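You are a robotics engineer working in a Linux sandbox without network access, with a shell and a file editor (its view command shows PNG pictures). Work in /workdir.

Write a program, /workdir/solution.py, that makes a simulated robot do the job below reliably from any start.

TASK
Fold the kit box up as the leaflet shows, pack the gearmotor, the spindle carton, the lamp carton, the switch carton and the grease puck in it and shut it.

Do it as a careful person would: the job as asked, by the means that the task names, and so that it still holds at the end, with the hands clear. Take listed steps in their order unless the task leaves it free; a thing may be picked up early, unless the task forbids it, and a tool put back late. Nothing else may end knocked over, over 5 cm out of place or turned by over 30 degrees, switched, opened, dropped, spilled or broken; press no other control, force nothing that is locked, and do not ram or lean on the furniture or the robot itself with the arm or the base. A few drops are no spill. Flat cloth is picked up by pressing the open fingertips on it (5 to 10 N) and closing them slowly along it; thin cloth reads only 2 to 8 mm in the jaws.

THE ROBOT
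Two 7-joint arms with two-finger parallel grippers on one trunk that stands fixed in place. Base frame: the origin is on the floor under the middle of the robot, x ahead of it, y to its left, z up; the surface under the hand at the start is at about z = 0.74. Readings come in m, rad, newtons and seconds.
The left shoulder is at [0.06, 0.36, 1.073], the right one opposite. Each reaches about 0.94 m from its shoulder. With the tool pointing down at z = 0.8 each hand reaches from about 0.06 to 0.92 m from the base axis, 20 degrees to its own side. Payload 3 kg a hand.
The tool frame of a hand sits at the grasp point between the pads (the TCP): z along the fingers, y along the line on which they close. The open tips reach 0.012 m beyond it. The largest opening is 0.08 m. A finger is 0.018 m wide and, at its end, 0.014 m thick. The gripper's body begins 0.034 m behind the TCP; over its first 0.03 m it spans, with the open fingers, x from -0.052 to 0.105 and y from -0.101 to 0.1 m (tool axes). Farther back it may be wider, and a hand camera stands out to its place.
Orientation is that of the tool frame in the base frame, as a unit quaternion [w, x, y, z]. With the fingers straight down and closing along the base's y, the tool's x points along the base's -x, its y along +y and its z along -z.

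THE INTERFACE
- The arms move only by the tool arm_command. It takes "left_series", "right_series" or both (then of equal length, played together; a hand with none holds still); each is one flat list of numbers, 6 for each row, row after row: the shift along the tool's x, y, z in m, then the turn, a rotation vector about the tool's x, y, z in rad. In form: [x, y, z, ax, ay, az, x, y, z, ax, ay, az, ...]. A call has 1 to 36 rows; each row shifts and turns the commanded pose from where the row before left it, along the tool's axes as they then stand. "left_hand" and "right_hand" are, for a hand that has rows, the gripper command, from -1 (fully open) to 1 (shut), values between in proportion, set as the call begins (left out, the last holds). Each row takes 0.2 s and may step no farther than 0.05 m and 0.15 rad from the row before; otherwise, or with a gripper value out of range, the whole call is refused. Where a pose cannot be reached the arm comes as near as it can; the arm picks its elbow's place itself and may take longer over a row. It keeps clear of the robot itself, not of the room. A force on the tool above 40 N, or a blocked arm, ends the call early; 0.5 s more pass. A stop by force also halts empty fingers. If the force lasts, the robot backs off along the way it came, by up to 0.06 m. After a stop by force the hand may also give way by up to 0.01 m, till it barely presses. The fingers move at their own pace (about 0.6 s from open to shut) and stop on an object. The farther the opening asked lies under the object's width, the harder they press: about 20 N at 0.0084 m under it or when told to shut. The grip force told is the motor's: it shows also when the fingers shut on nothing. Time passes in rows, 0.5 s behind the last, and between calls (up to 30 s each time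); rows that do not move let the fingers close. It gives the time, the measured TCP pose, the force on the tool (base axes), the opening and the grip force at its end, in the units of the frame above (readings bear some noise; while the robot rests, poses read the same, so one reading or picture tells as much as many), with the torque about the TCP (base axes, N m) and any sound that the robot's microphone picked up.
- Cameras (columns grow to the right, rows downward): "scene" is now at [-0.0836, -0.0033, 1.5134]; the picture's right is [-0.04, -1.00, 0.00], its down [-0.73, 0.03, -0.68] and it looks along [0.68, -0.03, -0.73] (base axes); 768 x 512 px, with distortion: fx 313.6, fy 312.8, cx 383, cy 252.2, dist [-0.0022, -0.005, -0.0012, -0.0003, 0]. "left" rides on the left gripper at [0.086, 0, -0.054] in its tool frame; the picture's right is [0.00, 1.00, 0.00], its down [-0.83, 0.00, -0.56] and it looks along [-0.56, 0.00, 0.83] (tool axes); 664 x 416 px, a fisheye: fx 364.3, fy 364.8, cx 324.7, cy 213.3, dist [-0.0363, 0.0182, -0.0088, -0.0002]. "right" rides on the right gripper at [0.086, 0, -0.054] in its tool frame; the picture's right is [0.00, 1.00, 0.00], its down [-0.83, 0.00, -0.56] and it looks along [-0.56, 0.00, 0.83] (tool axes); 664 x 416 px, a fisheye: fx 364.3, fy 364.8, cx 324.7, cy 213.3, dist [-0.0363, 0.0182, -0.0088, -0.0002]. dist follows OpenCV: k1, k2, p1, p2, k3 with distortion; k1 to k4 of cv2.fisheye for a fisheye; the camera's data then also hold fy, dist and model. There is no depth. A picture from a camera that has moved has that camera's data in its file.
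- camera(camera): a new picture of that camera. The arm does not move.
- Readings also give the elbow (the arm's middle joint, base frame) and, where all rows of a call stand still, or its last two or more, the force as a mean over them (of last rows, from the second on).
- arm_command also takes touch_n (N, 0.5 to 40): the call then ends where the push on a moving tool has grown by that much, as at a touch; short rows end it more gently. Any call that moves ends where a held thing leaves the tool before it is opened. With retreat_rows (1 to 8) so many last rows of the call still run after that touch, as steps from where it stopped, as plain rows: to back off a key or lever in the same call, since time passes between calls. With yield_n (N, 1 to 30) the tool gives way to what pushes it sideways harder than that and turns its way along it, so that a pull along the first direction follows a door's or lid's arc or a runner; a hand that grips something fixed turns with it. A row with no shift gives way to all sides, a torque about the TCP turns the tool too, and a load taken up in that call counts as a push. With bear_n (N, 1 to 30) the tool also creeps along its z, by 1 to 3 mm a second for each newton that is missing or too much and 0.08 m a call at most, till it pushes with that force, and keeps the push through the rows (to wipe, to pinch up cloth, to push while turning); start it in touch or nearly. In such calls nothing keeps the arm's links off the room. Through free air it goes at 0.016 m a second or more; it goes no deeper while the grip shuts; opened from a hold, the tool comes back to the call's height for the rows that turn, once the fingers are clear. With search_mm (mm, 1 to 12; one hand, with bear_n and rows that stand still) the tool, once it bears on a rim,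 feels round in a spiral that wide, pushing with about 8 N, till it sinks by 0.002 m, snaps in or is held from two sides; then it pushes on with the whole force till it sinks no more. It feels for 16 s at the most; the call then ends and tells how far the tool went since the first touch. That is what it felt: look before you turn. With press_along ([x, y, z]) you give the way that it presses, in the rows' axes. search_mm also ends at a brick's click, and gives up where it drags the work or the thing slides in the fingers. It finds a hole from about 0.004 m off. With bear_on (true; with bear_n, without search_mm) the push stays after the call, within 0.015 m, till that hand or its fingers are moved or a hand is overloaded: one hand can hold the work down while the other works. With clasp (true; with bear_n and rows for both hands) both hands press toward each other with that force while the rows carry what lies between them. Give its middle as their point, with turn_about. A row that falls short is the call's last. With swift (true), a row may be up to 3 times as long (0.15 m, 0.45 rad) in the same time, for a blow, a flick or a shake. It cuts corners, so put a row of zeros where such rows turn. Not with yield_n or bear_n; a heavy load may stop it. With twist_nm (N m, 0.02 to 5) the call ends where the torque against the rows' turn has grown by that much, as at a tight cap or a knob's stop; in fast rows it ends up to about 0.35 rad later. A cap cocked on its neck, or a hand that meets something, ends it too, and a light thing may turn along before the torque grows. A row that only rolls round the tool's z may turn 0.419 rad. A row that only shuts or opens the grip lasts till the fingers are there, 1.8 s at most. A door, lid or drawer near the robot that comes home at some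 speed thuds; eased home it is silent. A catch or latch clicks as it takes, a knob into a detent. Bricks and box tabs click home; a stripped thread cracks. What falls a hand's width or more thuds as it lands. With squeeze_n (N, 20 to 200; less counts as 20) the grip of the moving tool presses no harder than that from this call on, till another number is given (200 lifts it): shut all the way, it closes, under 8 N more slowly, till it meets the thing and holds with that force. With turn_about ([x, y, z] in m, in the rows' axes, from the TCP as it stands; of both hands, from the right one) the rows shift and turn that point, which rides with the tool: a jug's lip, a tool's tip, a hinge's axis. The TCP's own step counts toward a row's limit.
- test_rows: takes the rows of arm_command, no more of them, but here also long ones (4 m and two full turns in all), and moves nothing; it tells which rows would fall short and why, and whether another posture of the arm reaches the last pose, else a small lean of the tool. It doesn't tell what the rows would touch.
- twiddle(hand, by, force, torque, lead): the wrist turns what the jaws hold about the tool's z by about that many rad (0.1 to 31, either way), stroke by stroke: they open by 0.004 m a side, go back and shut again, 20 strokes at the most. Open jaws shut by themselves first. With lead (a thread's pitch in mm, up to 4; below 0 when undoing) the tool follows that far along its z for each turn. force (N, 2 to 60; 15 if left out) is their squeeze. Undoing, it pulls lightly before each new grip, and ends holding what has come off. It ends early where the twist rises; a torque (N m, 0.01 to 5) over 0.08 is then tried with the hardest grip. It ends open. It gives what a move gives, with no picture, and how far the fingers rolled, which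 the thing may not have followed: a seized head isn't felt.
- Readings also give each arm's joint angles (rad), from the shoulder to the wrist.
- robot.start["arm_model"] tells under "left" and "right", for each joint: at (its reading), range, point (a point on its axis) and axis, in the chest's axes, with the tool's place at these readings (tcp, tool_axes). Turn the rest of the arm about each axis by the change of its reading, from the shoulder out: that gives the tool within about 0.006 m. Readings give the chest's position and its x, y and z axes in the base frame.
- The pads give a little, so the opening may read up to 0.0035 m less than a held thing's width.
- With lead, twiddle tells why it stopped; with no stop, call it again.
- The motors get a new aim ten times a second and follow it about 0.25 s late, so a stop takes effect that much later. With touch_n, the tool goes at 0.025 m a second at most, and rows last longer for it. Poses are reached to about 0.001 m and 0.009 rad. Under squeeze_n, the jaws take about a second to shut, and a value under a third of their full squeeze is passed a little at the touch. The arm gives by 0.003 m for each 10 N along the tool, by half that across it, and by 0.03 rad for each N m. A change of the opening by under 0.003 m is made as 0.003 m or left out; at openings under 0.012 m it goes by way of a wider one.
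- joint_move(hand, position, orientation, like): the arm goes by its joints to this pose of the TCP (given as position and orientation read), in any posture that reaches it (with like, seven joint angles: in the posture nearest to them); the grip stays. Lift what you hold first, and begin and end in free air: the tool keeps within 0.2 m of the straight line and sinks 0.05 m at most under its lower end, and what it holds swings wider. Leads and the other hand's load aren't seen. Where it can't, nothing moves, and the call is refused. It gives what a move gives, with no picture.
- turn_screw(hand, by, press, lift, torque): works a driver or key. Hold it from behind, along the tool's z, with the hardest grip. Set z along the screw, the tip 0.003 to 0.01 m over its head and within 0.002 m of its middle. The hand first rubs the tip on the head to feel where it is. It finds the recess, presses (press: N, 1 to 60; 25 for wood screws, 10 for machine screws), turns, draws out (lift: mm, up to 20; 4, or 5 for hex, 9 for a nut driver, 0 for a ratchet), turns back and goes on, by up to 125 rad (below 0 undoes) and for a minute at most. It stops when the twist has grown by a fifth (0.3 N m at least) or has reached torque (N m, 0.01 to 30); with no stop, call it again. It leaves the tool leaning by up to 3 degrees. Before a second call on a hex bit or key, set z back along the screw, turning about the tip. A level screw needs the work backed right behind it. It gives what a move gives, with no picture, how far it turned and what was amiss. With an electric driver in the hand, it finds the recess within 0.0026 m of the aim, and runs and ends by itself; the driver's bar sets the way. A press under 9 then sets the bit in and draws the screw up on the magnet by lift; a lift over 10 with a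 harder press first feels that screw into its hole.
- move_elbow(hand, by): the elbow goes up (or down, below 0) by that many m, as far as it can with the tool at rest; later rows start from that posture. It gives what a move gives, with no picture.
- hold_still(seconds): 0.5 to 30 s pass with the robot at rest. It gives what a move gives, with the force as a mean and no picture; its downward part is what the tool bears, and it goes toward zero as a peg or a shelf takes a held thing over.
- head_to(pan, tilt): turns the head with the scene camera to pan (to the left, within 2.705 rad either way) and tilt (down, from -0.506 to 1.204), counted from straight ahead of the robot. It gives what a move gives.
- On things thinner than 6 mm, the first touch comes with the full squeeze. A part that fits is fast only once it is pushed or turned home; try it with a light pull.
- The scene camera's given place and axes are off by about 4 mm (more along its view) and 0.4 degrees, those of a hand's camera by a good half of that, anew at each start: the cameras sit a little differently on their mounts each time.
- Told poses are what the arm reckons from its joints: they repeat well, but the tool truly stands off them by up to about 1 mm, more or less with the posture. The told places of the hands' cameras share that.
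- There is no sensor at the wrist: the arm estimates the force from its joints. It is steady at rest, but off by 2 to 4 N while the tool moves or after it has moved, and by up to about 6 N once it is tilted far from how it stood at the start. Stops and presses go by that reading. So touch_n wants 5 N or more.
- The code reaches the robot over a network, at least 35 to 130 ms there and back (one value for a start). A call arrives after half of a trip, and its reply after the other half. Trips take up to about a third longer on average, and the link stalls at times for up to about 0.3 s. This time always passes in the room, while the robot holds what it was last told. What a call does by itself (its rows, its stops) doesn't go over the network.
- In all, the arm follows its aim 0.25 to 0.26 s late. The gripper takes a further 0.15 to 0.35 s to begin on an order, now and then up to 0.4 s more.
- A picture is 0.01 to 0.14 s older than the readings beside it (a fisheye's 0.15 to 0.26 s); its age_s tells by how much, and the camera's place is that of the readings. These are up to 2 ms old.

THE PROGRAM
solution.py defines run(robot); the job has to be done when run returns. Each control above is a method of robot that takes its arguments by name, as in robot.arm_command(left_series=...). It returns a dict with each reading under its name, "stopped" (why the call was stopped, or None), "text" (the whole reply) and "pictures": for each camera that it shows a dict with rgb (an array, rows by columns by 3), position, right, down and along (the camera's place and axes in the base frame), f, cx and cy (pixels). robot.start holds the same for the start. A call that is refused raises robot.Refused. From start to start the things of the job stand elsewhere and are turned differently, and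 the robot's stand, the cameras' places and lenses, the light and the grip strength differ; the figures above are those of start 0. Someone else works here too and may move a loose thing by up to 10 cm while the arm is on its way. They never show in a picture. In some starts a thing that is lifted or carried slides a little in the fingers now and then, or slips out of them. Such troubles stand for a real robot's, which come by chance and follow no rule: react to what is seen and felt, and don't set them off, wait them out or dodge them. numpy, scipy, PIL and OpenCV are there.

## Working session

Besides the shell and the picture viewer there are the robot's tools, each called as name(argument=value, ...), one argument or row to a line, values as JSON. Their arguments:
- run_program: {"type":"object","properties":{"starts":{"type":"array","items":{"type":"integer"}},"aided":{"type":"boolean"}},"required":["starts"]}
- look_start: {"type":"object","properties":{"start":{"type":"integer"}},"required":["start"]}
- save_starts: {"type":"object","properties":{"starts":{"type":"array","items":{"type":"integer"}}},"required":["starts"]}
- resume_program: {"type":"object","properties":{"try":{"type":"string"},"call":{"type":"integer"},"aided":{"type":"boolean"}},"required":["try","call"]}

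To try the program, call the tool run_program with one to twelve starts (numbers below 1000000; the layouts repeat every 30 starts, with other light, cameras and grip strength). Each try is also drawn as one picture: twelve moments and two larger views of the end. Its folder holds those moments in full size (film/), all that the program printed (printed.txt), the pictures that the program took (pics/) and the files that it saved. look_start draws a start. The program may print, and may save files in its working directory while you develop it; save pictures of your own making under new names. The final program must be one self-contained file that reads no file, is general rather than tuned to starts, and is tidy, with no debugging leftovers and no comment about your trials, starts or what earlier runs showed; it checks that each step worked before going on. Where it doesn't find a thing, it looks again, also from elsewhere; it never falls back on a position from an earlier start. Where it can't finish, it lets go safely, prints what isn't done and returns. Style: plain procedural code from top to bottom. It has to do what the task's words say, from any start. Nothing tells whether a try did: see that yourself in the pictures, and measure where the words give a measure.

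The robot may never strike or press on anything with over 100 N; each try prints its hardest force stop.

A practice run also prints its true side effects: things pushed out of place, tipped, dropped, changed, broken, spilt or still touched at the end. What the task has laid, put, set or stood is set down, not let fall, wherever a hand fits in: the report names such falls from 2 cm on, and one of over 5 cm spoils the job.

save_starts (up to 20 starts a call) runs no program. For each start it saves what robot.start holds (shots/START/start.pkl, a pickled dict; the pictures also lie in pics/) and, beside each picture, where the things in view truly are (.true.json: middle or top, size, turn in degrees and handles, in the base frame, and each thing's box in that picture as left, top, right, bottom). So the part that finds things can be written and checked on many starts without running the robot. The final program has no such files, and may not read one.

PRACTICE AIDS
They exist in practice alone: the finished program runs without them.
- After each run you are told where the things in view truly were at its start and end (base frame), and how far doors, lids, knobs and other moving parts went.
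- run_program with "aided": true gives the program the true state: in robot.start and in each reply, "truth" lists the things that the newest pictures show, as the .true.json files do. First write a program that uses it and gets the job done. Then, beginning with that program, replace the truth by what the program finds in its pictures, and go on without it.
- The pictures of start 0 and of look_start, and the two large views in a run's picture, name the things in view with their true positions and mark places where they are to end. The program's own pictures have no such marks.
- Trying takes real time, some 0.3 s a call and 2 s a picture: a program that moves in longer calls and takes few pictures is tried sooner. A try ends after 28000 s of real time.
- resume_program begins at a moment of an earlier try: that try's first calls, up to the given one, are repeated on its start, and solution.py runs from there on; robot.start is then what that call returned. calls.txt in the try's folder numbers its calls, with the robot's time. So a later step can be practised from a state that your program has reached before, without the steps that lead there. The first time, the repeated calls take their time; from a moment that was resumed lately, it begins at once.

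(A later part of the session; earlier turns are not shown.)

```bash
cd /workdir && cat src/3_parts.py src/4_carry.py
```

```text
# ---------------------------------------------------------------- the parts: where they are

# name: length, width and height; hue; height of the grip; place in the box (x, y, yaw)
PARTS = {
    "gearmotor": ((66, 50, 33), 73, 17, (-37, 46, 90)),
    "spindle carton": ((54, 54, 34), -120, 24, (39, 53, 90)),
    "lamp carton": ((68, 32, 32), 79, 22, (49, -42, 90)),
    "switch carton": ((54, 34, 22), 32, 19, (-51, -40, 0)),
    "grease puck": ((42, 42, 30), 172, 20, (4, -36, 0)),
}
COMPASS = np.array([heading(angle) for angle in range(0, 360, 12)])


def solid(name, place, size, bottom=0.0):
    """Points whose hull is the part, from some height up."""
    length, width, height = size
    ring = COMPASS * width / 2
    if name == "gearmotor":
        points = np.r_[ring + bottom * UP, ring + 20 * UP, block((-32, 32), (-4, 4), [21]), [height * UP]]
    elif name == "grease puck":
        points = np.r_[ring + bottom * UP, ring + height * UP]
    else:
        points = block((-length / 2, length / 2), (-width / 2, width / 2), (0, height))
    origin, axes = frame_of(place)
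    return points @ axes.T + origin


def colour_masks(name, picture):
    """Where a picture shows the part, with the table as the measure of grey and the labels filled in.

    Each mask comes with the height from which up it covers the part. Only the puck's lid is
    coloured; once dropped, it may lie on that lid and show its white pot. The brass of the
    gearmotor has the hue of the lamp carton, so the strength of the colour is given as well.
    """
    shade = np.log((cv2.GaussianBlur(picture["rgb"].astype(np.float32), (0, 0), 0.7) + 6) / (table_colour(picture) + 6))
    red, green, blue = np.moveaxis(shade, -1, 0)
    tint, hue = (red - green) + 1j * ((red + green) / 2 - blue), PARTS[name][1]
    coloured = (abs(wrap(np.degrees(np.angle(tint)) - hue)) < (24 if 0 < hue < 90 else 40)) \
        & (abs(tint) > (0.13 if name == "gearmotor" else 0.28))
    scale = picture["f"] / picture["origin"][2]
    masks = {20 if name == "grease puck" else 0: coloured}
    if name == "grease puck" and name in state["dropped"]:
        pot = (distance_to(coloured, 1 / scale) < 55) & (shade.mean(2) > 0.3)
        masks[0] = cv2.morphologyEx((coloured | pot).astype(np.uint8), cv2.MORPH_CLOSE, np.ones((3, 3)))
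    speck = cv2.getStructuringElement(cv2.MORPH_ELLIPSE, (int(3 * scale - 0.5) * 2 + 1,) * 2)
    for bottom, mask in masks.items():
        mask = mask.astype(np.uint8)
        for contour in cv2.findContours(mask, cv2.RETR_LIST, cv2.CHAIN_APPROX_SIMPLE)[0]:
            if cv2.contourArea(contour) < (110 * scale) ** 2:
                cv2.fillPoly(mask, [contour], 1)
        yield cv2.morphologyEx(mask, cv2.MORPH_OPEN, speck), bottom, abs(tint)


def patches(name, picture):
    """For each patch that may be the part: how far it reaches round the compass on the table top,
    whether it ends there by itself, and from which height up it covers the part."""
    pixels, hidden = project(picture, PLAN), distance_to(~picture["seen"])
    for mask, bottom, strength in colour_masks(name, picture):
        plan = (sample(mask, pixels) > 0.5) & picture["seen"] & (distance_to(state["table"]) < 50)
        vivid = sample(strength, pixels) > 0.48
        _, labels = cv2.connectedComponents(cv2.dilate(plan.astype(np.uint8), np.ones((3, 3))))
        counts = np.bincount(labels[plan], minlength=1)
        for label in np.argsort(-counts)[:8]:
            patch = plan & (labels == label)
            if counts[label] < 60 or 60 < PARTS[name][1] < 90 and (vivid[patch].mean() > 0.12) == (name == "gearmotor"):
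                continue
            low, high = PLAN[patch].min(0) - 4, PLAN[patch].max(0) + 4
            spots = np.stack(np.meshgrid(np.arange(low[0], high[0]), np.arange(low[1], high[1]), [0.0]), -1)[:, :, 0]
            spots = spots[(sample(mask, project(picture, spots)) > 0.5) & value_at(distance_to(patch) < 5, spots)]
            extremes = spots[(spots @ COMPASS.T).argmax(0)]
            yield (extremes * COMPASS).sum(1), value_at(hidden, extremes) > 2 * CELL, bottom


def outline_misses(place, size, name, picture, reach, whole, bottom):
    """How far a patch reaches past the part or falls short of its top, in mm at the part."""
    least, most = [(cast(picture, solid(name, place, size, start)) @ COMPASS.T).max(0) for start in (20, bottom)]
    blur = np.clip((reach - most).mean(), 0, 1.5 * picture["origin"][2] / picture["f"])
    misses = np.maximum(reach - blur - most, 0) + np.minimum(reach - blur - least, 0) * np.where(whole, 1, 0.02)
    return misses * (1 - 0.6 * size[2] / picture["origin"][2])


def find_part(name, picture):
    """Fit the part, a carton also on its side or end, to a patch. False if nothing in the picture fits."""
    usual, origin = PARTS[name][0], picture["origin"]
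    sizes = {usual, (usual[0], usual[2], usual[1]), (usual[1], usual[2], usual[0])} if "carton" in name else {usual}
    best = (3.8 if "carton" in name else 2.5, None)
    for reach, whole, bottom in patches(name, picture):
        middle = origin + (2 * reach @ COMPASS / len(COMPASS) - origin) * (1 - 0.6 * usual[2] / origin[2])
        for size in sizes if whole.sum() > 12 else []:
            for yaw in [0] if name == "grease puck" else (0, 45, 90, 135):
                fit = least_squares(outline_misses, [*middle[:2], yaw], args=(size, name, picture, reach, whole, bottom),
                                    loss="soft_l1", f_scale=2.0, max_nfev=15)
                miss = np.sqrt(2 * fit.cost / whole.sum()) + 1.0 * (size != usual)
                if miss < best[0] and value_at(state["table"] & ~state["fixtures"], fit.x):
                    best = miss, (fit.x, size)
    if best[1]:
        state["items"][name] = best[1]
    return bool(best[1])


def is_in_place(name, picture):
    """Seen from close by, only the near end of a part shows well: is that where it was found?"""
    place, size = state["items"][name]
    near = COMPASS[:, :2] @ (picture["origin"][:2] - place[:2]) > 0
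    return any(abs(outline_misses(place, size, name, picture, *patch))[near].mean() < 4.5 for patch in patches(name, picture))
# ---------------------------------------------------------------- picking up and setting down

# Where the hands work low down round the box: ranges of x and y in the box frame.
WORK_ROOM = [((-270, 215), (-230, 390)), ((-125, 125), (-250, 505)), ((-35, 35), (-350, 0))]


def fixture_heights():
    """The leaflet leans back from its foot."""
    return np.cumsum(state["fixtures"], axis=0).clip(0, 45) * 2.0 * CELL + 25 * state["fixtures"]


def height_map(without=None):
    """How high things stand on each cell of the plan, widened by a margin."""
    level = fixture_heights()
    for name, (place, size) in state["items"].items():
        if name != without:
            level[drawn([hull(solid(name, place, size))])] = size[2] + BOARD
    for name, (origin, axes) in panel_frames(state["box"], state["angles"]).items():
        rim = RIMS[name][:, 0]
        points = np.concatenate([rim + (rim.mean(0) - rim) * share for share in np.arange(0, 1, 0.07)]) @ axes.T + origin
        column, row = np.round(cells(points)).astype(int).T
        np.maximum.at(level, (row.clip(0, len(PLAN_X) - 1), column.clip(0, len(PLAN_Y) - 1)), points[:, 2])
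    return cv2.dilate(level.astype(np.float32), cv2.getStructuringElement(cv2.MORPH_ELLIPSE, (5, 5)))


def hand_points(opening):
    """Points of the hand in tool axes; those behind the fingertips stand out by a margin."""
    fingers = [block((-9, 0, 9), [side * (opening / 2 + y) for side in (-1, 1) for y in ys], [z])
               for ys, z in (((2, 8, FINGER), 12), ([18], -10), ([26], -22))]
    return np.concatenate(fingers + [
        block((-30, -15, 0, 15, 30), range(-105, 106, 15), [-30]), block((-55, -42), (-16, 0, 16), [-34]),
        block((75, 95, 115), (-24, -8, 8, 24), (-36, -85)), block((-55, 55), range(-100, 101, 25), [-110])])


def headroom(pose, points, level):
    spots = points @ pose[1].T + pose[0]
    return (spots[:, 2] - value_at(level, spots)).min()


def reachable(hand, pose):
    wrist = pose[0] - 207 * pose[1][:, 2] - SHOULDER * [1, OUTWARD[hand], 1]
    roll = (yaw_of(hand, pose[1]) - np.degrees(np.arctan2(wrist[1], wrist[0]))) * OUTWARD[hand]
    return np.hypot(*wrist[:2]) > 320 and np.linalg.norm(wrist) < 790 and -195 < roll < 105


def flight(hand, stops, points, level, margin):
    """Poses that lead through the given ones, each high enough for these points of the tool."""
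    path = [state["aim"][hand]]
    for stop in stops:
        ends = path[-1], stop
        yaws = [yaw_of(hand, rotation) for _, rotation in ends]
        leans = [(position, turn(UP, -yaw) @ rotation) for (position, rotation), yaw in zip(ends, yaws)]
        count = int(np.ceil(max(np.linalg.norm(stop[0] - ends[0][0]) / 22, abs(yaws[1] - yaws[0]) / 7) - 0.01))
        for share in np.arange(1, count + 1) / max(count, 1):
            position, lean = between(*leans, share)
            path.append((position, turn(UP, np.interp(share, [0, 1], yaws)) @ lean))
    steps = np.arange(len(path))
    needed = np.array([pose[0][2] + max(0, margin - headroom(pose, points, level)) for pose in path])
    return [shifted(pose, ((needed - 16 * np.maximum(abs(steps - i) - 1, 0)).max() - pose[0][2]) * UP)
            for i, pose in enumerate(path)]


def fly(hand, goal, opening):
    """Take an empty hand to a pose, well over all that stands in the way."""
    arrive({hand: flight(hand, [goal], hand_points(OPEN), height_map(), 60) + [goal]}, {hand: opening}, step=30)


def carry(name, goal):
    """Take the held part to over a tool pose, as low as can be: round the lid, with the hand's narrow side to it."""
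    grip = state["grip"]
    hand, points = grip["hand"], np.r_[hand_points(grip["width"]), grip["points"], grip["points"] * [1.4, 1.4, 1]]
    start = state["aim"][hand]
    level = height_map(name)
    level += 10 * (level > 10)
    detours = [[shifted(start, [-back, 0, 0])] for back in (60, 120)]
    for side, x, ys in product((-1, 1), (162, 185, 220), ([110], [440, 110], [440, 160])):
        for yaw in {yaw_of(hand, start[1]), yaw_of(hand, goal[1]), -180 * OUTWARD[hand] * (side > 0)}:
            rotation = turn(UP, yaw - yaw_of(hand, start[1])) @ start[1]
            detours.append([(start[0], rotation)] + [(at([side * x, y, goal[0][2]], DOWN)[0], rotation) for y in ys])
    paths = [flight(hand, stops + [goal], points, level, 16) for stops in [[]] + detours]
    paths = paths[:1] + [path for path in paths[1:] if all(reachable(hand, pose) for pose in path)]
    brink = distance_to(~state["table"]) < 15

    def risk(path):
        spots = np.array([position for position, _ in path])
        return (spots[:, 2] ** 2 / 40 + 4 * value_at(level, spots) + 1000 * value_at(brink, spots)).sum()

    return move({hand: min(paths, key=risk)}, step=30) and reading(hand, "gripper_force") > 3


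def grasps(name, level):
    """The ways to take a part as (cost, hand, pose, width, opening), the best first.

    A cost under 100 means an upright grip across its width, fit for packing it.
    """
    (x, y, yaw), size = state["items"][name]
    found = []
    turns = range(0, 360, 15) if name == "grease puck" else (0, 180) if name == "gearmotor" else range(0, 360, 90)
    for hand in HANDS:
        for angle in turns if y * OUTWARD[hand] > -150 else []:
            width = size[1] if angle % 180 == 0 else size[0]
            for lean in (0, -12, 12, -22, 22, -32, 32, -40, 40):
                pose = np.array([x, y, PARTS[name][2]]), tool(yaw + angle) @ turn([0, 1, 0], lean)
                for room in (24, 12):
                    opening = min(OPEN, width + room)
                    if reachable(hand, pose) and reachable(hand, shifted(pose, 75 * UP)) and \
                            headroom(pose, hand_points(opening), level) > 1:
                        cost = 100 * (lean != 0 or width > size[1]) + abs(lean) + 30 * (opening - width < 20) \
                            + abs(yaw_of(hand, pose[1]) + 45 * OUTWARD[hand]) / 10 + 20 * (y * OUTWARD[hand] < 0)
                        found.append((cost, hand, pose, width, opening))
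    return sorted(found, key=lambda grasp: grasp[0])


def park(hands=HANDS):
    for hand in hands:
        if np.linalg.norm(state["aim"][hand][0] - parked(hand)[0]) > 1:
            fly(hand, parked(hand), OPEN)
            straighten_arm(hand)


def survey_parts(names):
    """Find parts from the head; those that it misses, with the hands' cameras from two places each."""
    park()
    missing = list(names)
    for ahead, camera in [(0, "scene"), *product((0, 220), HANDS)]:
        if ahead:
            fly(camera, shifted(parked(camera), [ahead, 0, 0]), OPEN)
        picture = lay_out(take_picture(camera))
        missing = [name for name in missing if not find_part(name, picture)]
        if not missing:
            return
    raise Unfinished(f"the {missing[0]} is not to be seen")


def pull_nearer(name):
    """Slide a part that no grip reaches toward the robot, with a fingertip on its top."""
    (x, y, _), size = state["items"][name]
    hand = LEFT if y > 0 else RIGHT
    bearing = np.degrees(np.arctan2(SHOULDER[1] * OUTWARD[hand] - y, SHOULDER[0] - x))
    level, without, body = height_map(), height_map(name), solid(name, *state["items"][name])
    for lean, swerve, yaw in product((10, 18, 26, 34, 42), (0, 30, -30, 60, -60, 90, -90), range(0, 360, 15)):
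        rotation, way = tool(yaw, lean * cos(bearing), lean * sin(bearing)), heading(bearing + swerve)
        start = [x, y, size[2]] - 5 * way - rotation @ tip_corner(rotation, -UP), rotation
        if reachable(hand, shifted(start, 30 * UP)) and all(
                reachable(hand, shifted(start, far * way)) and value_at(without, body + far * way).max() < 1
                and headroom(shifted(start, far * way), hand_points(0)[18:], level) > 0 for far in (0, 25, 50, 75, 100)):
            break
    else:
        raise Unfinished(f"the {name} is out of reach")
    park([other for other in HANDS if other != hand])
    fly(hand, shifted(start, 20 * UP), 0)
    if not move({hand: shifted(start, -5 * UP)}, step=3, touch_n=6):
        pressed = shifted(state["aim"][hand], -3 * UP)
        move({hand: [pressed, shifted(pressed, 100 * way)]}, step=8)
    move({hand: shifted(state["aim"][hand], 30 * UP)}, step=15)
    survey_parts([name])


def is_near(pose, other):
    return np.linalg.norm(pose[0] - other[0]) < 20 and np.trace(pose[1].T @ other[1]) > 2.85


def pick_up(name):
    """Take a part, looking at it on the way down. Gives the grip, with the part's points in tool axes.

    Where a view fails, as glare can make it, the next try comes from another side.
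    """
    failed = []
    for attempt in range(9):
        level = height_map(name)
        options = grasps(name, level)
        if not options:
            pull_nearer(name)
            continue
        _, hand, pose, _, opening = min(options, key=lambda grasp: grasp[0] + 60 * sum(is_near(grasp[2], f) for f in failed))
        park([other for other in HANDS if other != hand])
        fly(hand, shifted(pose, 75 * UP), opening)
        if not find_part(name, lay_out(take_picture(hand))):
            failed.append(pose)
            survey_parts([name])
            continue
        options = [grasp for grasp in grasps(name, level) if grasp[1] == hand and grasp[4] <= opening + 1 and is_near(grasp[2], pose)]
        if not options:
            continue
        cost, _, pose, width, _ = options[0]
        move({hand: shifted(pose, 45 * UP)})
        if move({hand: pose}, step=5, touch_n=8) and (attempt > 4 or is_in_place(name, lay_out(take_picture(hand)))):
            move({hand: pose}, {hand: width - 3 if "carton" in name else width - 6})
            if abs(reading(hand, "width") * 1000 - width + 1.5) < 4 and reading(hand, "gripper_force") > 3:
                points = (solid(name, *state["items"][name]) - pose[0]) @ pose[1]
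                state["grip"] = dict(name=name, hand=hand, pose=pose, width=width, upright=cost < 100, points=points)
                return state["grip"]
        failed.append(pose)
        move({hand: state["aim"][hand]}, {hand: opening})
        move({hand: shifted(pose, 75 * UP)}, step=20)
    raise Unfinished(f"the {name} could not be gripped")


def set_down(name, goal):
    """Set the held part down at a tool pose and see where it lies. False if it did not get there.

    If it meets something too high up, it goes back to where it was taken from.
    """
    grip = state["grip"]
    hand, (x, y, yaw), size = grip["hand"], *state["items"][name]
    held = carry(name, goal)
    if held:
        move({hand: shifted(goal, min(40, state["aim"][hand][0][2] - goal[0][2]) * UP)}, step=15, touch_n=12)
        move({hand: shifted(goal, -0.5 * UP)}, step=5, touch_n=8)
        held = reading(hand, "gripper_force") > 3
    if held and measured(hand)[0][2] > goal[0][2] + 18 and goal is not grip["pose"]:
        set_down(name, grip["pose"])
        return False
    move({hand: state["aim"][hand]}, {hand: grip["width"] + 8})
    del state["grip"]
    if not held:
        state["dropped"].add(name)
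    state["items"][name] = np.r_[goal[0][:2], yaw + yaw_of(hand, goal[1]) - yaw_of(hand, grip["pose"][1])], size
    move({hand: shifted(state["aim"][hand], 75 * UP)}, step=20)
    if not find_part(name, lay_out(take_picture(hand))) and not held:
        survey_parts([name])
    return held


def move_aside(name, busy):
    """Set the held part down on the nearest free spot outside the busy cells."""
    grip = state["grip"]
    hand, (position, rotation) = grip["hand"], grip["pose"]
    others = drawn([hull(solid(other, *state["items"][other])) for other in state["items"] if other != name])
    level, points = height_map(name), hand_points(grip["width"] + 8)
    reach = np.linalg.norm(PLAN - SHOULDER * [1, OUTWARD[hand], 0], axis=-1)
    free = (distance_to(busy) > 56) & (distance_to(~state["table"]) > 55) & (distance_to(state["fixtures"]) > 110) \
        & (reach > 345) & (reach < 750)
    cost = np.linalg.norm(PLAN - position * [1, 1, 0], axis=-1) + 8 * np.maximum(85 - distance_to(others), 0)
    for spot in PLAN[free][np.argsort(cost[free])][::7]:
        goal = spot + position[2] * UP, rotation
        if reachable(hand, goal) and headroom(goal, points, level) > 1:
            return set_down(name, goal)
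    set_down(name, grip["pose"])
    raise Unfinished(f"there is no free spot for the {name}")


def work_room(places, stations):
    """The cells that the card sweeps through these places and the hands need at these stations."""
    shapes = [outline for place in places for outline in outlines(place, state["angles"])]
    for origin, axes in map(frame_of, places):
        shapes.append(hull(np.r_[block((-160, 160), (150, 200), [0]), block((-125, 125), [-205], [0])] @ axes.T + origin))
    for origin, axes in map(frame_of, stations):
        shapes += [hull(block(xs, ys, [0]) @ axes.T + origin) for xs, ys in WORK_ROOM]
    return drawn(shapes)


def clear(busy, but=None):
    """Move the loose parts out of the busy cells."""
    for _ in range(12):
        gaps = distance_to(busy)
        inside = [name for name, item in state["items"].items()
                  if name != but and not is_packed(name) and value_at(gaps, solid(name, *item)).min() < 10]
        if not inside:
            return
        name = min(inside, key=lambda name: min([grasp[0] for grasp in grasps(name, height_map(name))], default=np.inf))
        pick_up(name)
        move_aside(name, busy)
    raise Unfinished("the parts could not be cleared from round the box")


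def in_box(points, limit):
    origin, axes = frame_of(state["box"])
    return np.abs((points - origin) @ axes)[:, :2].max() < limit


def is_packed(name):
    return "back wall" in state["angles"] and in_box(solid(name, *state["items"][name]), 97)


def spot_in_box(name):
    """The tool pose for the held part: on its place in the box, or as near to it as there is room."""
    grip = state["grip"]
    gaps = distance_to(drawn([hull(solid(other, *item)) for other, item in state["items"].items() if other != name]))
    rim = rim_of(hull(np.r_[hand_points(grip["width"] + 8)[:18], grip["points"]]))[:, 0]
    spots = block(range(-120, 121, 3), range(-120, 121, 3), (0, 90))
    for shift in spots[np.argsort(np.linalg.norm(spots * [1, 1, 0.2], axis=1))]:
        x, y, yaw = PARTS[name][3] + shift
        pose = at([x, y, grip["pose"][0][2] + BOARD], tool(-(yaw % 180) * OUTWARD[grip["hand"]]))
        points = np.r_[rim, rim / 2] @ pose[1].T + pose[0]
        if in_box(points, 86) and value_at(gaps, points).min() > 2:
            return pose
    raise Unfinished(f"there is no room for the {name} in the box")
```

```bash
cd /workdir && cat src/5_fold.py
```

```text
# ---------------------------------------------------------------- folding

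def holding(x, y, rotation, opening=0.0):
    """A way to pin the card to the table with the fingertips."""
    return dict(point=np.array([x, y, BOARD]), rotation=rotation, opening=opening,
                part=tip_corner(rotation, -UP, opening))


def hold_pose(hold, above, place=None):
    """The pose that far above the card. Below zero the arm's give turns depth into force."""
    return at(hold["point"] + above * UP, hold["rotation"], hold["part"], place)


def let_go(hand, hold):
    move({hand: [hold_pose(hold, 4), hold_pose(hold, 20)]}, step=10)


def fold_panel(name, pusher, hold, offset, lifting, pushing, to, dwell):
    """Fold a single panel: lift it by its edge, then push it far over, as it springs back by half.

    The other hand pins the card. The pusher meets the panel offset along its edge, with one
    rotation for lifting and another for pushing.
    """
    holder = HANDS[1 - HANDS.index(pusher)]
    _, hinge_point, direction, outline = PANELS[name]
    out = heading(direction)
    hinge = out[:2] @ hinge_point
    length = max(np.array(outline) @ out[:2]) - hinge
    aside = offset * abs(np.cross(out, UP))
    corner = tip_corner(lifting, -UP - 0.3 * out)
    angle = state["angles"].get(name, 0.0)

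    def finger(outward, height, rotation=lifting):
        return at(outward * out + aside + height * UP, rotation, corner)

    def beside(angle):
        return finger(hinge + length * cos(angle) + 6, max(2, length * sin(angle) - 10), pushing)

    openings = {pusher: 0, holder: hold["opening"]}
    if angle > 15:
        travel({pusher: beside(min(angle, 45)), holder: hold_pose(hold, 6)}, 100, openings)
        move({holder: hold_pose(hold, -11)}, step=3)
    else:
        edge = hinge + length
        travel({pusher: finger(edge + 4, 8), holder: hold_pose(hold, 6)}, 100, openings)
        move({pusher: finger(edge + 4, -2.5), holder: hold_pose(hold, -11)}, step=3)
        pinned, floor = where(holder, hold["part"]), where(pusher, corner)[2]
        move({pusher: finger(edge - 5.4, floor - 1.5)}, step=3)
        aim = floor - 1.5 - max(0, where(pusher, corner)[2] - floor - 0.4)
        move({pusher: finger(edge - 12, aim)}, step=3)
        caught = where(pusher, corner)
        give = (where(holder, hold["part"]) - pinned) @ out
        bite = caught @ out - (edge - 12)
        hinge = caught @ out - length

        def lifted(angle):
            under = np.interp(angle, [0, 10], [0, 125 / length])
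            return finger(hinge + (length - bite) * cos(angle) - under * sin(angle) - give * (1 - cos(angle)),
                          caught[2] + (aim - caught[2] + under) * cos(angle) + (length - 0.8 * bite) * sin(angle))

        angle = 21.3
        move({pusher: [lifted(a) for a in np.linspace(0, 45, 9)]}, step=4)
        back = [lifted(a) for a in np.linspace(45, angle, 4)[1:]]
        hinge -= give
        move({pusher: back + [finger(hinge + length * cos(angle) + 6, length * sin(angle) + 1), beside(angle)]}, step=6)

    first = min(angle, 45)
    lean = np.degrees(np.arcsin(-pushing[:, 2] @ out))

    def pushed(angle, lead, press):
        along, face = out * cos(angle) + UP * sin(angle), UP * cos(angle) - out * sin(angle)
        inset = out * sin(lean) + UP * cos(lean) if angle < 90 - lean else along
        point = hinge * out + aside + BOARD / 2 * (UP - face) + lead * face + (length - press) * along - 10 * inset
        upright = turn(np.cross(out, UP), np.interp(angle, [140, 175], [0, lean - 4]))
        return at(np.maximum(point, [-np.inf, -np.inf, 2]), upright @ pushing, corner)

    move({pusher: [pushed(a, np.interp(a, [first, first + 15, 110, 150], [0, 2.5, 3, 2]),
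                          np.interp(a, [first - 1, first + 3, 60, 90], [0, 3, 3, 0]))
                   for a in [*np.arange(first, to, 5), to]]}, step=5)
    wait(dwell)
    rest = 0.54 * to - 6
    away = finger(hinge + length * cos(rest) + 16, length * sin(rest) + 3, pushing)
    move({pusher: [pushed(a, -1, 0) for a in np.arange(to - 10, rest - 8, -10)] + [away]}, step=10)
    let_go(holder, hold)


def fold_far_side():
    fold_panel("far side", RIGHT, holding(-59, 15, tool(-30, -18, 9)), -15, tool(0, -3, -15), tool(20, 14, -15), 160, 3)


def fold_near_side():
    fold_panel("near side", LEFT, holding(52, -18, tool(180, 17, -15)), 18, tool(0, 3, 13), tool(0, -14, 13), 160, 3)


def fold_far_wing():
    fold_panel("far wing", LEFT, holding(-62, 235, tool(30, -18, -12)), 275, tool(0, -3, 15), tool(-20, 14, 17), 180, 2)


def fold_near_wing():
    fold_panel("near wing", RIGHT, holding(44, 277, tool(180, 17, 16)), 233, tool(0, 3, -13), tool(0, -14, -16), 180, 2)


def fold_flap():
    """Less far than the wings: its spring against the front wall is what keeps the lid shut."""
    fold_panel("flap", LEFT, holding(0, 200, tool(90, 0, -8)), 0, tool(-90, 12, -3), tool(-90, 8, 16), 125, 0.5)


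def sweep_ear(hand, side, end):
    """Push an ear round with a fingertip that stays low on it, where it cannot jam."""
    def pushing(angle, above=0):
        rotation = tool(0, side * np.interp(angle, [30, 90, 130], [9, 4, 0]), end * np.interp(angle, [45, 90], [4, 0]))
        height, wall = np.interp(angle, [15, 55], [12, 27]), np.interp(angle, [60, 150], [82, 72])
        along = np.array([-side * sin(angle), end * cos(angle), 0])
        face = np.array([-side * cos(angle), -end * sin(angle), 0])
        hinge = np.array([side * (96.5 + height * cos(wall) / sin(wall)), end * 98.2, height + above])
        girth = rotation @ (tip_corner(rotation, face) - TIP) @ face
        return at(hinge + np.interp(angle, [0, 90, 160], [36, 38, 32]) * along - (girth + 0.5) * face, rotation, TIP)

    travel({hand: pushing(-35)}, 90, {hand: 0})
    move({hand: [pushing(a) for a in range(-15, 166, 15)]}, step=8)
    move({hand: [pushing(a) for a in range(150, 69, -20)] + [pushing(70, 50)]}, step=15)


def nudge_side(hand, side):
    """Stand a side upright again after the work on its ears has spread it."""
    rotation = tool(0)
    corner = tip_corner(rotation, np.array([-side, 0, -1.0]))
    poses = [at([side * x, -70, z], rotation, corner) for x, z in ((122, 38), (96, 38), (104, 38), (112, 38), (115, 70))]
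    travel({hand: poses[0]}, 70, {hand: 0})
    move({hand: poses[1:]}, step=4)


def fold_ears(end):
    """Turn in the ears at the back (end 1) or the front (end -1), the other hand pinning the card."""
    hand, holder = HANDS if end > 0 else HANDS[::-1]
    hold = holding(0, -150 if end > 0 else 160, tool(0, 5), OPEN)
    travel({holder: hold_pose(hold, 6), hand: at([0, 190 * end, 100], tool(0))}, 90, {holder: OPEN})
    move({holder: hold_pose(hold, -9)}, step=4)
    for side in (1, -1):
        sweep_ear(hand, side, end)
        if end < 0:
            nudge_side(hand, side)
    let_go(holder, hold)


def raise_front_wall():
    """Lift the front panels by their edge with one finger, walk the other under it and raise them."""
    hold, opening = holding(0, 15, tool(0, 0, 10)), 20.0
    edge, length = -203.7, 102.2

    def finger(y, z, rotation, which=1, inset=0):
        corner = tip_corner(rotation, np.array([which, 1, -1.0]), opening) - [0, 0, inset]
        return at([which * (opening / 2 + FINGER), y, z], rotation, corner)

    first = tool(92, 12, 2)
    corner = tip_corner(first, np.array([1, 1, -1.0]), opening)
    travel({RIGHT: finger(edge - 4, 8, first), LEFT: hold_pose(hold, 6)}, 100, {RIGHT: opening, LEFT: 0})
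    move({RIGHT: finger(edge - 4, -2.5, first), LEFT: hold_pose(hold, -11)}, step=3)
    move({RIGHT: finger(edge + 7, where(RIGHT, corner)[2] - 2, first)}, step=3)
    hinge = where(RIGHT, corner)[1] + length

    def arc(angle, bite):
        return hinge - (length - bite) * cos(angle), 1 + (length - bite) * sin(angle)

    def raised(angle):
        rotation = tool(np.interp(angle, [13, 40], [84, 88]), np.interp(angle, [13, 40], [-20, -8]),
                        np.interp(angle, [15, 35], [0, -20]))
        return finger(*arc(angle, np.interp(angle, [13, 30], [6, 8])), rotation, -1, 16)

    move({RIGHT: [finger(*arc(a, 5.5), tool(np.interp(a, [0, 6], [92, 100]), np.interp(a, [2, 13], [12, -20]), 2))
                  for a in np.linspace(0, 13, 7)]}, step=4)
    move({RIGHT: finger(*arc(13, 5.5), tool(84, -20), -1, 16)}, step=4, spin=2.9)
    move({RIGHT: [raised(a) for a in range(15, 66, 5)]}, step=6)
    move({RIGHT: [finger(*arc(a, bite), tool(88, -8, -20), -1, 16)
                  for a, bite in ((55, 2), (45, 2), (35, 2), (26, 2), (24, -14))]}, step=10)
    let_go(LEFT, hold)


def roll_front_wall():
    """Stand the front wall up and roll the inner wall over the ears, then pinch the two together."""
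    hold, opening = holding(0, 165, tool(0, 5), OPEN), 44.0

    def standing(angle):
        along, face = np.array([0, -cos(angle), sin(angle)]), np.array([0, sin(angle), cos(angle)])
        reach = 102 * along - 10 * np.array([0, -sin(15), cos(15)]) if angle < 75 else 92 * along
        return at([0, -101.5, 1.5] + 1.5 * face + reach, tool(0, 0, -15), [0, opening / 2 + FINGER, 12])

    def rolling(angle):
        along, face = np.array([0, sin(angle), cos(angle)]), np.array([0, cos(angle), -sin(angle)])
        rotation = tool(0, 0, -np.interp(angle, [70, 125], [15, 6]))
        crease = np.array([0, -101.5 + 6.9 * sin(angle / 2), 49.6 + 6.9 * cos(angle / 2)])
        point = crease + np.interp(angle, [0, 50, 100], [38, 33, 27]) * along + 2 * face
        return at(point - abs(FINGER / 2 * rotation[:, 1] @ face) * face, rotation, [0, (opening + FINGER) / 2, 12])

    travel({LEFT: hold_pose(hold, 6), RIGHT: standing(18)}, 110, {LEFT: OPEN, RIGHT: opening})
    move({LEFT: hold_pose(hold, -9)}, step=4)
    move({RIGHT: [standing(a) for a in range(25, 91, 5)]}, step=10)
    move({RIGHT: [rolling(a) for a in range(10, 121, 10)]}, step=6)
    move({RIGHT: astride_wall(-98, 23)}, step=1.5, retries=5)
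    move({RIGHT: astride_wall(-92, 23)}, {RIGHT: 26})
    state["heard"] = ""
    for _ in range(3):
        if state["heard"].count("click") < 2:
            lock_front_wall(hold)
    if "click" not in state["heard"]:
        move({RIGHT: astride_wall(-105, 23)}, {RIGHT: OPEN})
        raise Unfinished("the inner wall's tabs did not click into their slots")
    move({RIGHT: astride_wall(-97.5, 23)}, {RIGHT: 30})
    move({RIGHT: shifted(state["aim"][RIGHT], 80 * UP), LEFT: hold_pose(hold, 80)}, step=15)
    state["angles"] = bent("inner wall", 90)


def astride_wall(y, z):
    return at([0, y, z], tool(0))


def lock_front_wall(hold):
    """Pinch the double wall shut and press it down until its tabs click into their slots.

    The tabs rub on the base, so the arm helps the grip by pulling against the hand that pins the card.
    Under an eased grip the outer pad slides while the inner one takes its wall down; the palm does the rest.
    """
    move({RIGHT: astride_wall(-94, 23), LEFT: hold_pose(hold, -9)}, {RIGHT: 0}, step=4)
    for y in range(-96, -115, -2):
        if reading(RIGHT, "width") < 0.0105:
            break
        move({RIGHT: astride_wall(y, 23)})
    move({RIGHT: astride_wall(-97.5, 23), LEFT: hold_pose(hold, 4)}, step=4)
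    if reading(RIGHT, "width") > 0.012:
        return
    move({RIGHT: astride_wall(-97.5, 20)}, step=1.5, squeeze_n=20)
    move({RIGHT: [astride_wall(-97.5, 10)] * 3 + [astride_wall(-97.5, 13)]}, step=1.5, retries=1)
    move({RIGHT: astride_wall(-97.5, 13)}, {RIGHT: 30})
    move({RIGHT: [astride_wall(-97.5, 6)] * 2 + [astride_wall(-97.5, 23)]}, step=2, squeeze_n=200)


def on_lid(wall, lid, along, outside=0.0):
    """A point along the lid and outside its middle plane, for given angles of back wall and lid."""
    slope = wall + lid
    return np.array([0, 101.5 + 48 * cos(wall) + along * cos(slope) + outside * sin(slope),
                     1.5 + 48 * sin(wall) + along * sin(slope) - outside * cos(slope)])


# slope of the lid, where along it the finger pushes, lean of the finger
LID_RISE = [(12, 183, 55), (20, 181, 70), (30, 175, 80), (40, 165, 84), (50, 150, 86), (60, 130, 86),
            (66, 112, 86), (72, 90, 86), (80, 72, 82), (90, 65, 74), (100, 65, 66)]


def under_lid(slope, along, lean, gap=0.0):
    """The finger under the lid. It slides toward the hinge, so that the back wall rises first."""
    rotation = tool(90, 0, lean)
    wall = min(90, slope - np.interp(slope, [0, 30, 100], [0, 10, 15]))
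    if slope < 90 - lean:
        point = on_lid(wall, slope - wall, 194 + gap * cos(slope + lean), 1 + gap) + rotation @ TIP
    else:
        point = on_lid(wall, slope - wall, along, 1.5 + gap)
    return at(point, rotation, [9, 0, 12])


def raise_back_wall():
    """Lift the lid by its flap, get a finger under it and stand the back wall up to crease it."""
    hold = holding(0, -45, tool(90, 0, 4))

    def on_flap(slope, off=0):
        flap, lid = slope + np.interp(slope, [0, 30], [70, 62]), min(0.4 * slope, 12)
        return at(on_lid(slope - lid, lid, 193) + (27 + off) * np.array([0, cos(flap), sin(flap)]), tool(0, 0, 90 - flap))

    travel({LEFT: on_flap(0, 30), RIGHT: hold_pose(hold, 6)}, 110, {LEFT: 36, RIGHT: 0})
    move({LEFT: on_flap(0), RIGHT: hold_pose(hold, -9)}, step=4)
    move({LEFT: on_flap(0)}, {LEFT: 0})
    move({LEFT: [on_flap(a) for a in (*range(5, 61, 5), 50, 40, 30, 20, 14)]}, step=20)
    move({LEFT: [on_flap(14)] * 3 + [on_flap(14, 45)]}, {LEFT: 44}, step=20)
    travel({LEFT: shifted(under_lid(7.5, 183, 45), 55 * heading(state["box"][2] + 90))}, 130, {LEFT: 0})
    move({LEFT: [under_lid(*stage) for stage in [(7.5, 183, 45)] + LID_RISE]}, step=12)
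    move({LEFT: [under_lid(*stage) for stage in LID_RISE[-2:2:-1] + [(35, 175, 80), (35, 215, 80, 15)]]}, step=25)
    move({RIGHT: hold_pose(hold, 80)}, step=20)


def shut_lid():
    """Swing the lid over, steer its flap inside the front wall and press the lid down."""
    stop, steering, corner = tool(90, 0, -22), tool(90, 0, -8), [-9, 0, 12]

    def astride(slope, yaw=0, y=104, above=0):
        """One finger on the lid and, once the hand is open, the other behind the back wall."""
        z = 49.5 + (1.5 + (101.5 - y + OPEN * cos(30)) * sin(slope)) / cos(slope) + above
        return at([0, y - OPEN / 2 * cos(30), z - OPEN / 2 * sin(30)], tool(yaw, 0, 30), TIP)

    def shoehorn(y, z):
        return at([0, y, z], steering, corner)

    behind = shifted(under_lid(14, 183, 58), 55 * heading(state["box"][2] + 90))
    travel({LEFT: behind, RIGHT: at([0, -112, 24], stop, corner)}, 210, {LEFT: 0, RIGHT: OPEN})
    move({RIGHT: at([0, -103, 24], stop, corner)}, step=5)
    move({LEFT: [under_lid(*stage) for stage in [(14, 183, 58)] + LID_RISE[1:]]}, step=15)
    over = [under_lid(a, np.interp(a, [100, 135], [65, 56]), np.interp(a, [100, 135], [66, 34])) for a in range(105, 136, 5)]
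    move({LEFT: over + [astride(38, yaw, 106) for yaw in (90, 45, 0)]}, step=8)
    move({LEFT: astride(38, 0, 106)}, {LEFT: OPEN})
    move({RIGHT: [at([0, -170, 30], stop, corner), shoehorn(-170, 72)]}, step=20)
    move({LEFT: [astride(28, 0, 107), astride(24, 0, 106), astride(20)]}, step=6)
    move({RIGHT: [shoehorn(-135, 72), shoehorn(-86, 70)]}, step=6)
    move({LEFT: [astride(14), astride(8), astride(2)], RIGHT: [shoehorn(y, 54.5) for y in (-86, -86, -88)]}, step=3)
    move({LEFT: astride(3), RIGHT: [shoehorn(-100, 56), shoehorn(-115, 70)]}, step=4)
    move({LEFT: [astride(3, 0, 108, 4), astride(3, 0, 110, 70), astride(3, 0, 160, 130)]}, step=15)
    flat = tool(90, 0, -5)
    pressing = [at([0, -75, z], flat, tip_corner(flat, -UP, OPEN)) for z in (85, 60, 48, 60, 160)]
    move({RIGHT: pressing[:3]}, step=5)
    move({RIGHT: pressing[3:]}, step=20)
```

```bash
cd /workdir && cat src/6_run.py; cat src/dev.py; cat x2.py; cat mk.sh lg.sh
```

```text
# ---------------------------------------------------------------- the job

def find_things():
    """Survey the table from high up, and settle which hand is to work at the lid's end."""
    state["reply"] = state["robot"].head_to(pan=0.0, tilt=0.85)
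    rest_at({hand: parked(hand) for hand in HANDS}, 300)
    for _ in range(2):
        scene = lay_out(take_picture("scene"))
        find_table(scene)
        state["box"] = search_box(scene, range(-180, 180, 3))
        if cos(state["box"][2]) > 0:
            break
        state["mirror"] = state["mirror"] * [1, -1, 1]
        state["aim"] = {hand: measured(hand) for hand in HANDS}
    find_fixtures(scene)
    fit_box([scene])
    pictures = [scene] + [lay_out(take_picture(hand)) for hand in HANDS]
    if fit_box(pictures, reaches=(16, 8, 4, 3), calibrate=True) < 0.5:
        raise Unfinished("the flat box is not to be seen")
    find_table(lay_out(scene))
    find_fixtures(scene)
    survey_parts(PARTS)


def choose_stations():
    """Where to fold the box, squared up: one place for the front end, one for all the rest.

    The near edges lie either well on the table or well past its edge, and the hands need room
    before the leaflet. Close to the robot, the front end must be clear of the right shoulder.
    """
    gaps = distance_to(state["fixtures"])
    far = np.array([[x, y, 0] for x, ys in ((194, (-120, -80)), (181, (-50, 10)), (165, (50, 100, 160)), (140, (200, 250)),
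                                            (183, (300, 370))) for y in ys])
    options = []
    for x in [state["edge"] + 110, *np.arange(state["edge"] + 170, 608, 5)]:
        room = value_at(gaps, far + [x, -110, 0]).min()
        options.append((abs(x - 565) + 120 * (x < state["edge"] + 170) + 30 * max(0, 12 - room), x))
    x = min(options)[1]
    return np.array([x, -110.0, 0.0]), np.array([x, -110 + 1.4 * max(0, 560 - x), 0.0])


def drag_way(goal):
    """Places through which the card is slid: first squared up and to the right depth, then sideways."""
    start = state["box"]
    pivot = np.array([0, 75, 0])
    squared = np.array([goal[0], (frame_of(start)[1] @ pivot)[1] + start[1] - pivot[1], goal[2]])
    return [a + (b - a) * share for a, b in ((start, squared), (squared, goal)) for share in np.linspace(0, 1, 7)[1:]]


def inspect(expected=None, slid_to=None):
    """Stand back and measure the box's place and the hinges that were worked on. Gives the pictures.

    Packed parts go along with the box; a part that shows well outside it at a new place is noted there.
    """
    before, packed = state["box"], list(filter(is_packed, PARTS))
    if slid_to is not None:
        state["box"] = slid_to
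    for yaw, least in ((None, 0.55), (0, 0.35)):
        rest_at({hand: watching(hand, yaw) for hand in HANDS}, 235)
        pictures = [lay_out(take_picture(camera)) for camera in ("scene",) + HANDS]
        if measure_box(pictures, expected or {}) > least:
            break
    else:
        raise Unfinished("the box is not to be seen in the shape that it should have")
    for name in PARTS:
        place, size = state["items"][name]
        if name in packed:
            spin = state["box"][2] - before[2]
            place = state["box"] + turn(UP, spin) @ (place - before)
        if not find_part(name, pictures[0]) or np.linalg.norm((state["items"][name][0] - place)[:2]) < 25 \
                or name in packed and in_box([state["items"][name][0] * [1, 1, 0]], 115):
            state["items"][name] = place, size
    return pictures


def cage(side, place, off=0.0):
    """Fingertips just over the table, in the notch beside the lid and in the opposite front corner."""
    points = {LEFT: [side * (120.5 + 16 * off), 166 + 7 * off, 0.6], RIGHT: [-side * (93 + 9 * off), -171.7 - 9 * off, 0.6]}
    rotations = {hand: tool(0, -10 * np.sign(point[0])) for hand, point in points.items()}
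    return {hand: at(points[hand], rotation, tip_corner(rotation, -UP), place) for hand, rotation in rotations.items()}


def slide_flat_card(way):
    """Push the card along by its edges, as far as the hands can follow it. Gives the place it got to."""
    level, points = fixture_heights(), hand_points(0)[18:]

    def within_reach(side):
        places = []
        for place in [state["box"]] + way:
            if not all(reachable(hand, pose) and reachable(hand, shifted(pose, 60 * UP))
                       and headroom(pose, points, level) > 0 for hand, pose in cage(side, place, 1).items()):
                break
            places.append(place)
        return places, side

    places, side = max(within_reach(-1), within_reach(1), key=lambda option: len(option[0]))
    if not places:
        raise Unfinished("the flat box is out of reach")
    outside = cage(side, places[0], 1)
    travel({hand: shifted(pose, 10 * UP) for hand, pose in outside.items()}, 150, {hand: 0 for hand in HANDS})
    move({hand: [pose, cage(side, places[0])[hand]] for hand, pose in outside.items()}, step=4)
    if move({hand: [cage(side, place)[hand] for place in places] for hand in HANDS}, step=10, spin=3, retries=6):
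        move(cage(side, places[-1], 0.5), step=6)
    move({hand: shifted(state["aim"][hand], 20 * UP) for hand in HANDS}, step=6)
    return places[-1]


def slide_by_side(way):
    """Slide the box along by its standing near side."""
    grips = [at([-97.5, 0, 32], tool(90), place=place) for place in [state["box"]] + way]
    travel({RIGHT: grips[0], LEFT: parked(LEFT)}, 200, {RIGHT: 44})
    move({RIGHT: grips[0]}, {RIGHT: 0})
    move({RIGHT: grips[1:]}, step=10, spin=3)
    move({RIGHT: grips[-1]}, {RIGHT: 44})
    return way[-1]


def bring_to(station, slack=1.0):
    """Slide the box to a station, unless it is there."""
    for _ in range(4):
        if (abs(state["box"] - station) < slack * np.array([5, 10, 2.5])).all():
            return
        way = drag_way(station)
        clear(work_room(way, [station]))
        slide = slide_by_side if state["angles"].get("near side", 0) > 60 else slide_flat_card
        state["station"] = station
        inspect(slid_to=slide(way))
        slack += 0.5
    raise Unfinished("the box could not be slid to where the hands can work on it")


def calibrate():
    """Refine the cameras' mounts on the flat card, seen from two sides by each hand."""
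    pictures = []
    for yaw in (0, None):
        rest_at({hand: watching(hand, yaw) for hand in HANDS}, 235)
        pictures += [lay_out(take_picture(hand)) for hand in HANDS]
    fit_box(pictures + [lay_out(take_picture("scene"))], calibrate=True)


def fold(station, step, expected, least):
    """Do a step that should leave hinges at the expected angles, until they rest at the least or more."""
    for _ in range(3):
        if state["angles"].get("near side", 0) > 60:
            bring_to(station, 2)
        clear(work_room([], [station]))
        step()
        inspect(expected)
        if all(state["angles"][name] >= angle for name, angle in least.items()):
            return
    raise Unfinished(f"the {' and the '.join(least)} would not stay folded")


def fold_box():
    main, front = choose_stations()
    state["station"] = main
    clear(work_room(drag_way(main), [main, front]))
    bring_to(main)
    calibrate()
    fold(main, fold_far_side, {"far side": 84, "far front ear": -12, "far back ear": -12}, {"far side": 76})
    fold(main, fold_near_side, {"near side": 83, "near front ear": -10, "near back ear": -10}, {"near side": 76})
    fold(main, lambda: fold_ears(1), {"far side": 76, "near side": 74, "far back ear": 87, "near back ear": 87},
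         {"far back ear": 70, "near back ear": 70})
    fold(front, lambda: fold_ears(-1), {"far side": 84, "near side": 83, "far front ear": 87, "near front ear": 87},
         {"far side": 78, "near side": 78, "far front ear": 68, "near front ear": 68})
    fold(front, raise_front_wall, {"front wall": 22}, {"front wall": 12})
    fold(front, roll_front_wall, {"far side": 89, "near side": 89}, {})
    fold(main, fold_far_wing, {"far wing": 97}, {"far wing": 88})
    fold(main, fold_near_wing, {"near wing": 96}, {"near wing": 88})
    fold(main, fold_flap, {"flap": 63}, {"flap": 50})
    fold(main, raise_back_wall, {"back wall": 26, "lid": 1}, {"back wall": 10})
    bring_to(main, 4)


def uncover(name):
    """Slide the box off a part that may have rolled under its lid, and back once the part is out of the way."""
    main = state["station"]
    way = drag_way(main - [0, 250, 0])
    clear(work_room(way, []), but=name)
    state["station"] = way[-1]
    inspect(slid_to=slide_by_side(way))
    survey_parts([name])
    bring_to(main, 4)


def pack_box():
    """Put the parts in one by one, looking over the box after each; one that lies awkwardly is first set down nearer."""
    uncovered = []
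    for _ in range(4 * len(PARTS)):
        name = next((name for name in PARTS if not is_packed(name)), None)
        if name is None:
            return
        try:
            if pick_up(name)["upright"]:
                set_down(name, spot_in_box(name))
                inspect()
            else:
                move_aside(name, work_room([], [state["box"]]))
        except Unfinished:
            if "grip" in state or name in uncovered:
                raise
            uncovered.append(name)
            uncover(name)
    raise Unfinished(f"the {name} does not stay in the box")


def shut_box():
    """Shut the lid until it stays down and none of the parts shows in the box any more."""
    for _ in range(3):
        shut_lid()
        state["angles"] = {**state["angles"], "flap": 86}
        pictures = inspect({"back wall": 88, "lid": 93})
        showing = any(find_part(name, picture) and is_packed(name) for name in PARTS for picture in pictures)
        if state["angles"]["back wall"] + state["angles"]["lid"] > 174 and not showing:
            return
    raise Unfinished("the lid does not stay shut")


def withdraw():
    """Put back a part that is still held, open the hands and raise them clear."""
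    if "grip" in state:
        set_down(state["grip"]["name"], state["grip"]["pose"])
    move(dict(state["aim"]), {hand: min(OPEN, reading(hand, "width") * 1000 + 20) for hand in HANDS})
    rest_at({hand: parked(hand) for hand in HANDS}, 300)


def run(robot):
    begin(robot)
    steps = [("finding the box and the parts", find_things), ("folding the box", fold_box),
             ("packing the parts", pack_box), ("shutting the box", shut_box)]
    try:
        while steps:
            steps[0][1]()
            steps.pop(0)
        print("The box is folded, packed and shut.")
    except (Unfinished, robot.Refused) as reason:
        print(f"Stopped: {reason}. Not done: {', '.join(name for name, _ in steps)}.")
    finally:
        withdraw()


# ================================================================ development wrapper
import json, pickle, sys, time
from PIL import Image
np.set_printoptions(precision=2, suppress=True, linewidth=200)
D = dict(n=0, T={}, dry=False, tag='', last={}, look=0)
LOG = open('log.txt', 'w'); JL = open('joints.txt', 'w')
def log(*a): print(*a, file=LOG, flush=True)
def tagnow():
    f = sys._getframe(2); skip = ('move', 'travel', 'wait', 'take_picture', 'rest_at', 'call', '<lambda>', '<listcomp>', '<dictcomp>', 'straighten_arm', 'fly', 'arrive')
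    while f.f_back and f.f_code.co_name in skip: f = f.f_back
    return f"{f.f_code.co_name}:{f.f_lineno}"
def true_box():
    b = D['T']['kit box']; m = state['mirror'][1]
    return np.array([b['centre'][0]*1000, b['centre'][1]*1000*m, b['yaw'] if m > 0 else wrap(180-b['yaw'])])
def true_angles():
    A = {}
    for n, t in D['T'].items():
        if 'now' in t:
            a, b = ('near', 'far') if state['mirror'][1] > 0 else ('far', 'near')
            k = n[8:].replace('left', a).replace('right', b).replace('lid ', '')
            A[k] = t['now']
    return A
def short(n): return ''.join(w[0] for w in n.split()) if ' ' in n else n
def true_item(name):
    t = D['T'][name]; m = state['mirror'][1]
    return np.array([t['centre'][0]*1000, t['centre'][1]*1000*m, t['yaw']*m])
class Proxy:
    def __init__(s, robot):
        s.robot = robot; s.start = robot.start; s.Refused = robot.Refused; s.note(robot.start)
    def note(s, r):
        for t in r.get('truth') or []: D['T'][t['name']] = t
    def __getattr__(s, name):
        def call(**k):
            D['tag'] = tag = tagnow()
            try: r = getattr(s.robot, name)(**k)
            except s.Refused as e:
                log(f"[{D['n']}] {tag} {name} REFUSED {e}"); raise
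            D['n'] += 1; s.note(r); n = D['n']
            if name == 'camera':
                p = r['pictures'][k['camera']]
                if not D['dry']:
                    Image.fromarray(p['rgb']).save(f'p{n}.png')
                    pickle.dump(dict(pic={a: b for a, b in p.items() if a != 'rgb'}, truth=r.get('truth'), known=dict(D['T']), camera=k['camera'], tag=tag, look=D['look'],
                                     state={a: b for a, b in state.items() if a not in ('robot', 'heard', 'reply')}, reply={a: b for a, b in state['reply'].items() if a not in ('pictures', 'truth')}), open(f'p{n}.pkl', 'wb'))
                if r.get('truth'):
                    A = true_angles(); ch = {a: v for a, v in A.items() if abs(v-D['last'].get(a, 0)) >= 1.5}; D['last'].update(ch)
                    if ch: log(f"[{n}] pic {k['camera']} TRUE", ' '.join(f'{short(a)}={v:.0f}' for a, v in ch.items()))
            elif 'left_position' in r:
                print(json.dumps([n, tag, list(r['left_joint angles']), list(r['right_joint angles']), 'other arm' in r['text'], r['left_width'], r['right_width']], default=lambda a: a.tolist()), file=JL, flush=True)
                old = state['reply']; state['reply'] = r; t = f"[{n}] {tag} {'' if name == 'arm_command' else name} t={r['time']:.0f}"
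                for h in HANDS:
                    if arm(h)+'_series' in k or k.get('hand') == arm(h):
                        p = where(h) if 'box' in state else measured(h)[0]
                        t += f" {h[0]}:{np.round(p, 1)} F{np.round(np.array(reading(h, 'ft_force'))*state['mirror']).astype(int)} w{reading(h, 'width')*1e3:.1f}"
                        if abs(reading(h, 'gripper_force')) > 2 and reading(h, 'width') > 0.002: t += f" g{reading(h, 'gripper_force'):.0f}"
                        if name == 'joint_move': t += f" q{np.round(reading(h, 'joint angles'), 2)} from {np.round(old[arm(h)+'_joint angles'], 2)}"
                state['reply'] = old
                if r['stopped']: t += ' STOP '+str(r['stopped'])[:100]
                log(t, ' '.join(l for l in r['text'].split('\n') if not l.startswith(('time', 'left_', 'right_', 'chest', 'head', 'left joints', 'right joints', 'truth', 'pictures', 'stop')))[:200])
            return r
        return call

real_run = run
def watch():
    """log vision against truth"""
    global find_part, measure_box, is_in_place, is_astray
    IA = is_astray
    def ia(hand, limit):
        r = IA(hand, limit)
        if r: log('ASTRAY', limit, hand, (measured(hand)[0]-state['aim'][hand][0]).round(1))
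        return r
    is_astray = ia
    FP, MB, IP = find_part, measure_box, is_in_place
    def fp(name, picture):
        ok = FP(name, picture); t = f"PART {name[:6]} {picture['camera']} {ok}"
        if ok:
            t += f" {state['items'][name][0].round(1)}" + ('' if state['items'][name][1] == PARTS[name][0] else ' TIPPED')
            if name in D['T']:
                d = state['items'][name][0]-true_item(name); d[2] = 0 if 'puck' in name else wrap(d[2], 90 if 'spindle' in name else 180)
                t += f" err {d.round(1)}" + (' BIG' if np.hypot(*d[:2]) > 9 else '')
        if sys._getframe(1).f_code.co_name != 'inspect' or 'BIG' in t or 'TIPPED' in t: log(t)
        return ok
    def mb(pictures, expected):
        q = MB(pictures, expected); t = f"BOX q{q:.2f} {state['box'].round(1)}"; A = true_angles() if D['T'] else {}
        if D['T']: t += f" err {(state['box']-true_box()).round(1)}"
        log(t, ' '.join(f"{short(k)}={state['angles'][k]:.0f}/{A.get(k, np.nan):.0f}" for k in expected)); return q
    def ip(name, picture):
        ok = IP(name, picture)
        if not ok: log('NOT IN PLACE', name)
        return ok
    find_part, measure_box, is_in_place = fp, mb, ip
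def resume(robot, blob):
    import base64, zlib
    robot = Proxy(robot); begin(robot); d = pickle.loads(zlib.decompress(base64.b64decode(blob)))
    state.update(d['state']); D['T'] = {**d['known'], **D['T']}; D['last'] = true_angles()
    state['aim'] = {h: measured(h) for h in HANDS}
def peek(cam='scene'):
    take_picture(cam); log('   box', true_box(), {short(a): round(v) for a, v in true_angles().items() if abs(v) > 3})
def run(robot):
    watch(); real_run(Proxy(robot))
#!/bin/sh
cat src/[0-9]_*.py src/dev.py "$@" > solution.py
#!/bin/bash
# lg.sh RUN PATTERN
grep -E "${2:-.}" /workdir/runs/$1/log.txt | sed -E 's/ t=[0-9.]+//; s/\[ +/[/g; s/ +\]/]/g; s/  +/ /g; s/ w0.0//g; s/\. / /g; s/\.\]/]/g' | cut -c1-${3:-170}
```

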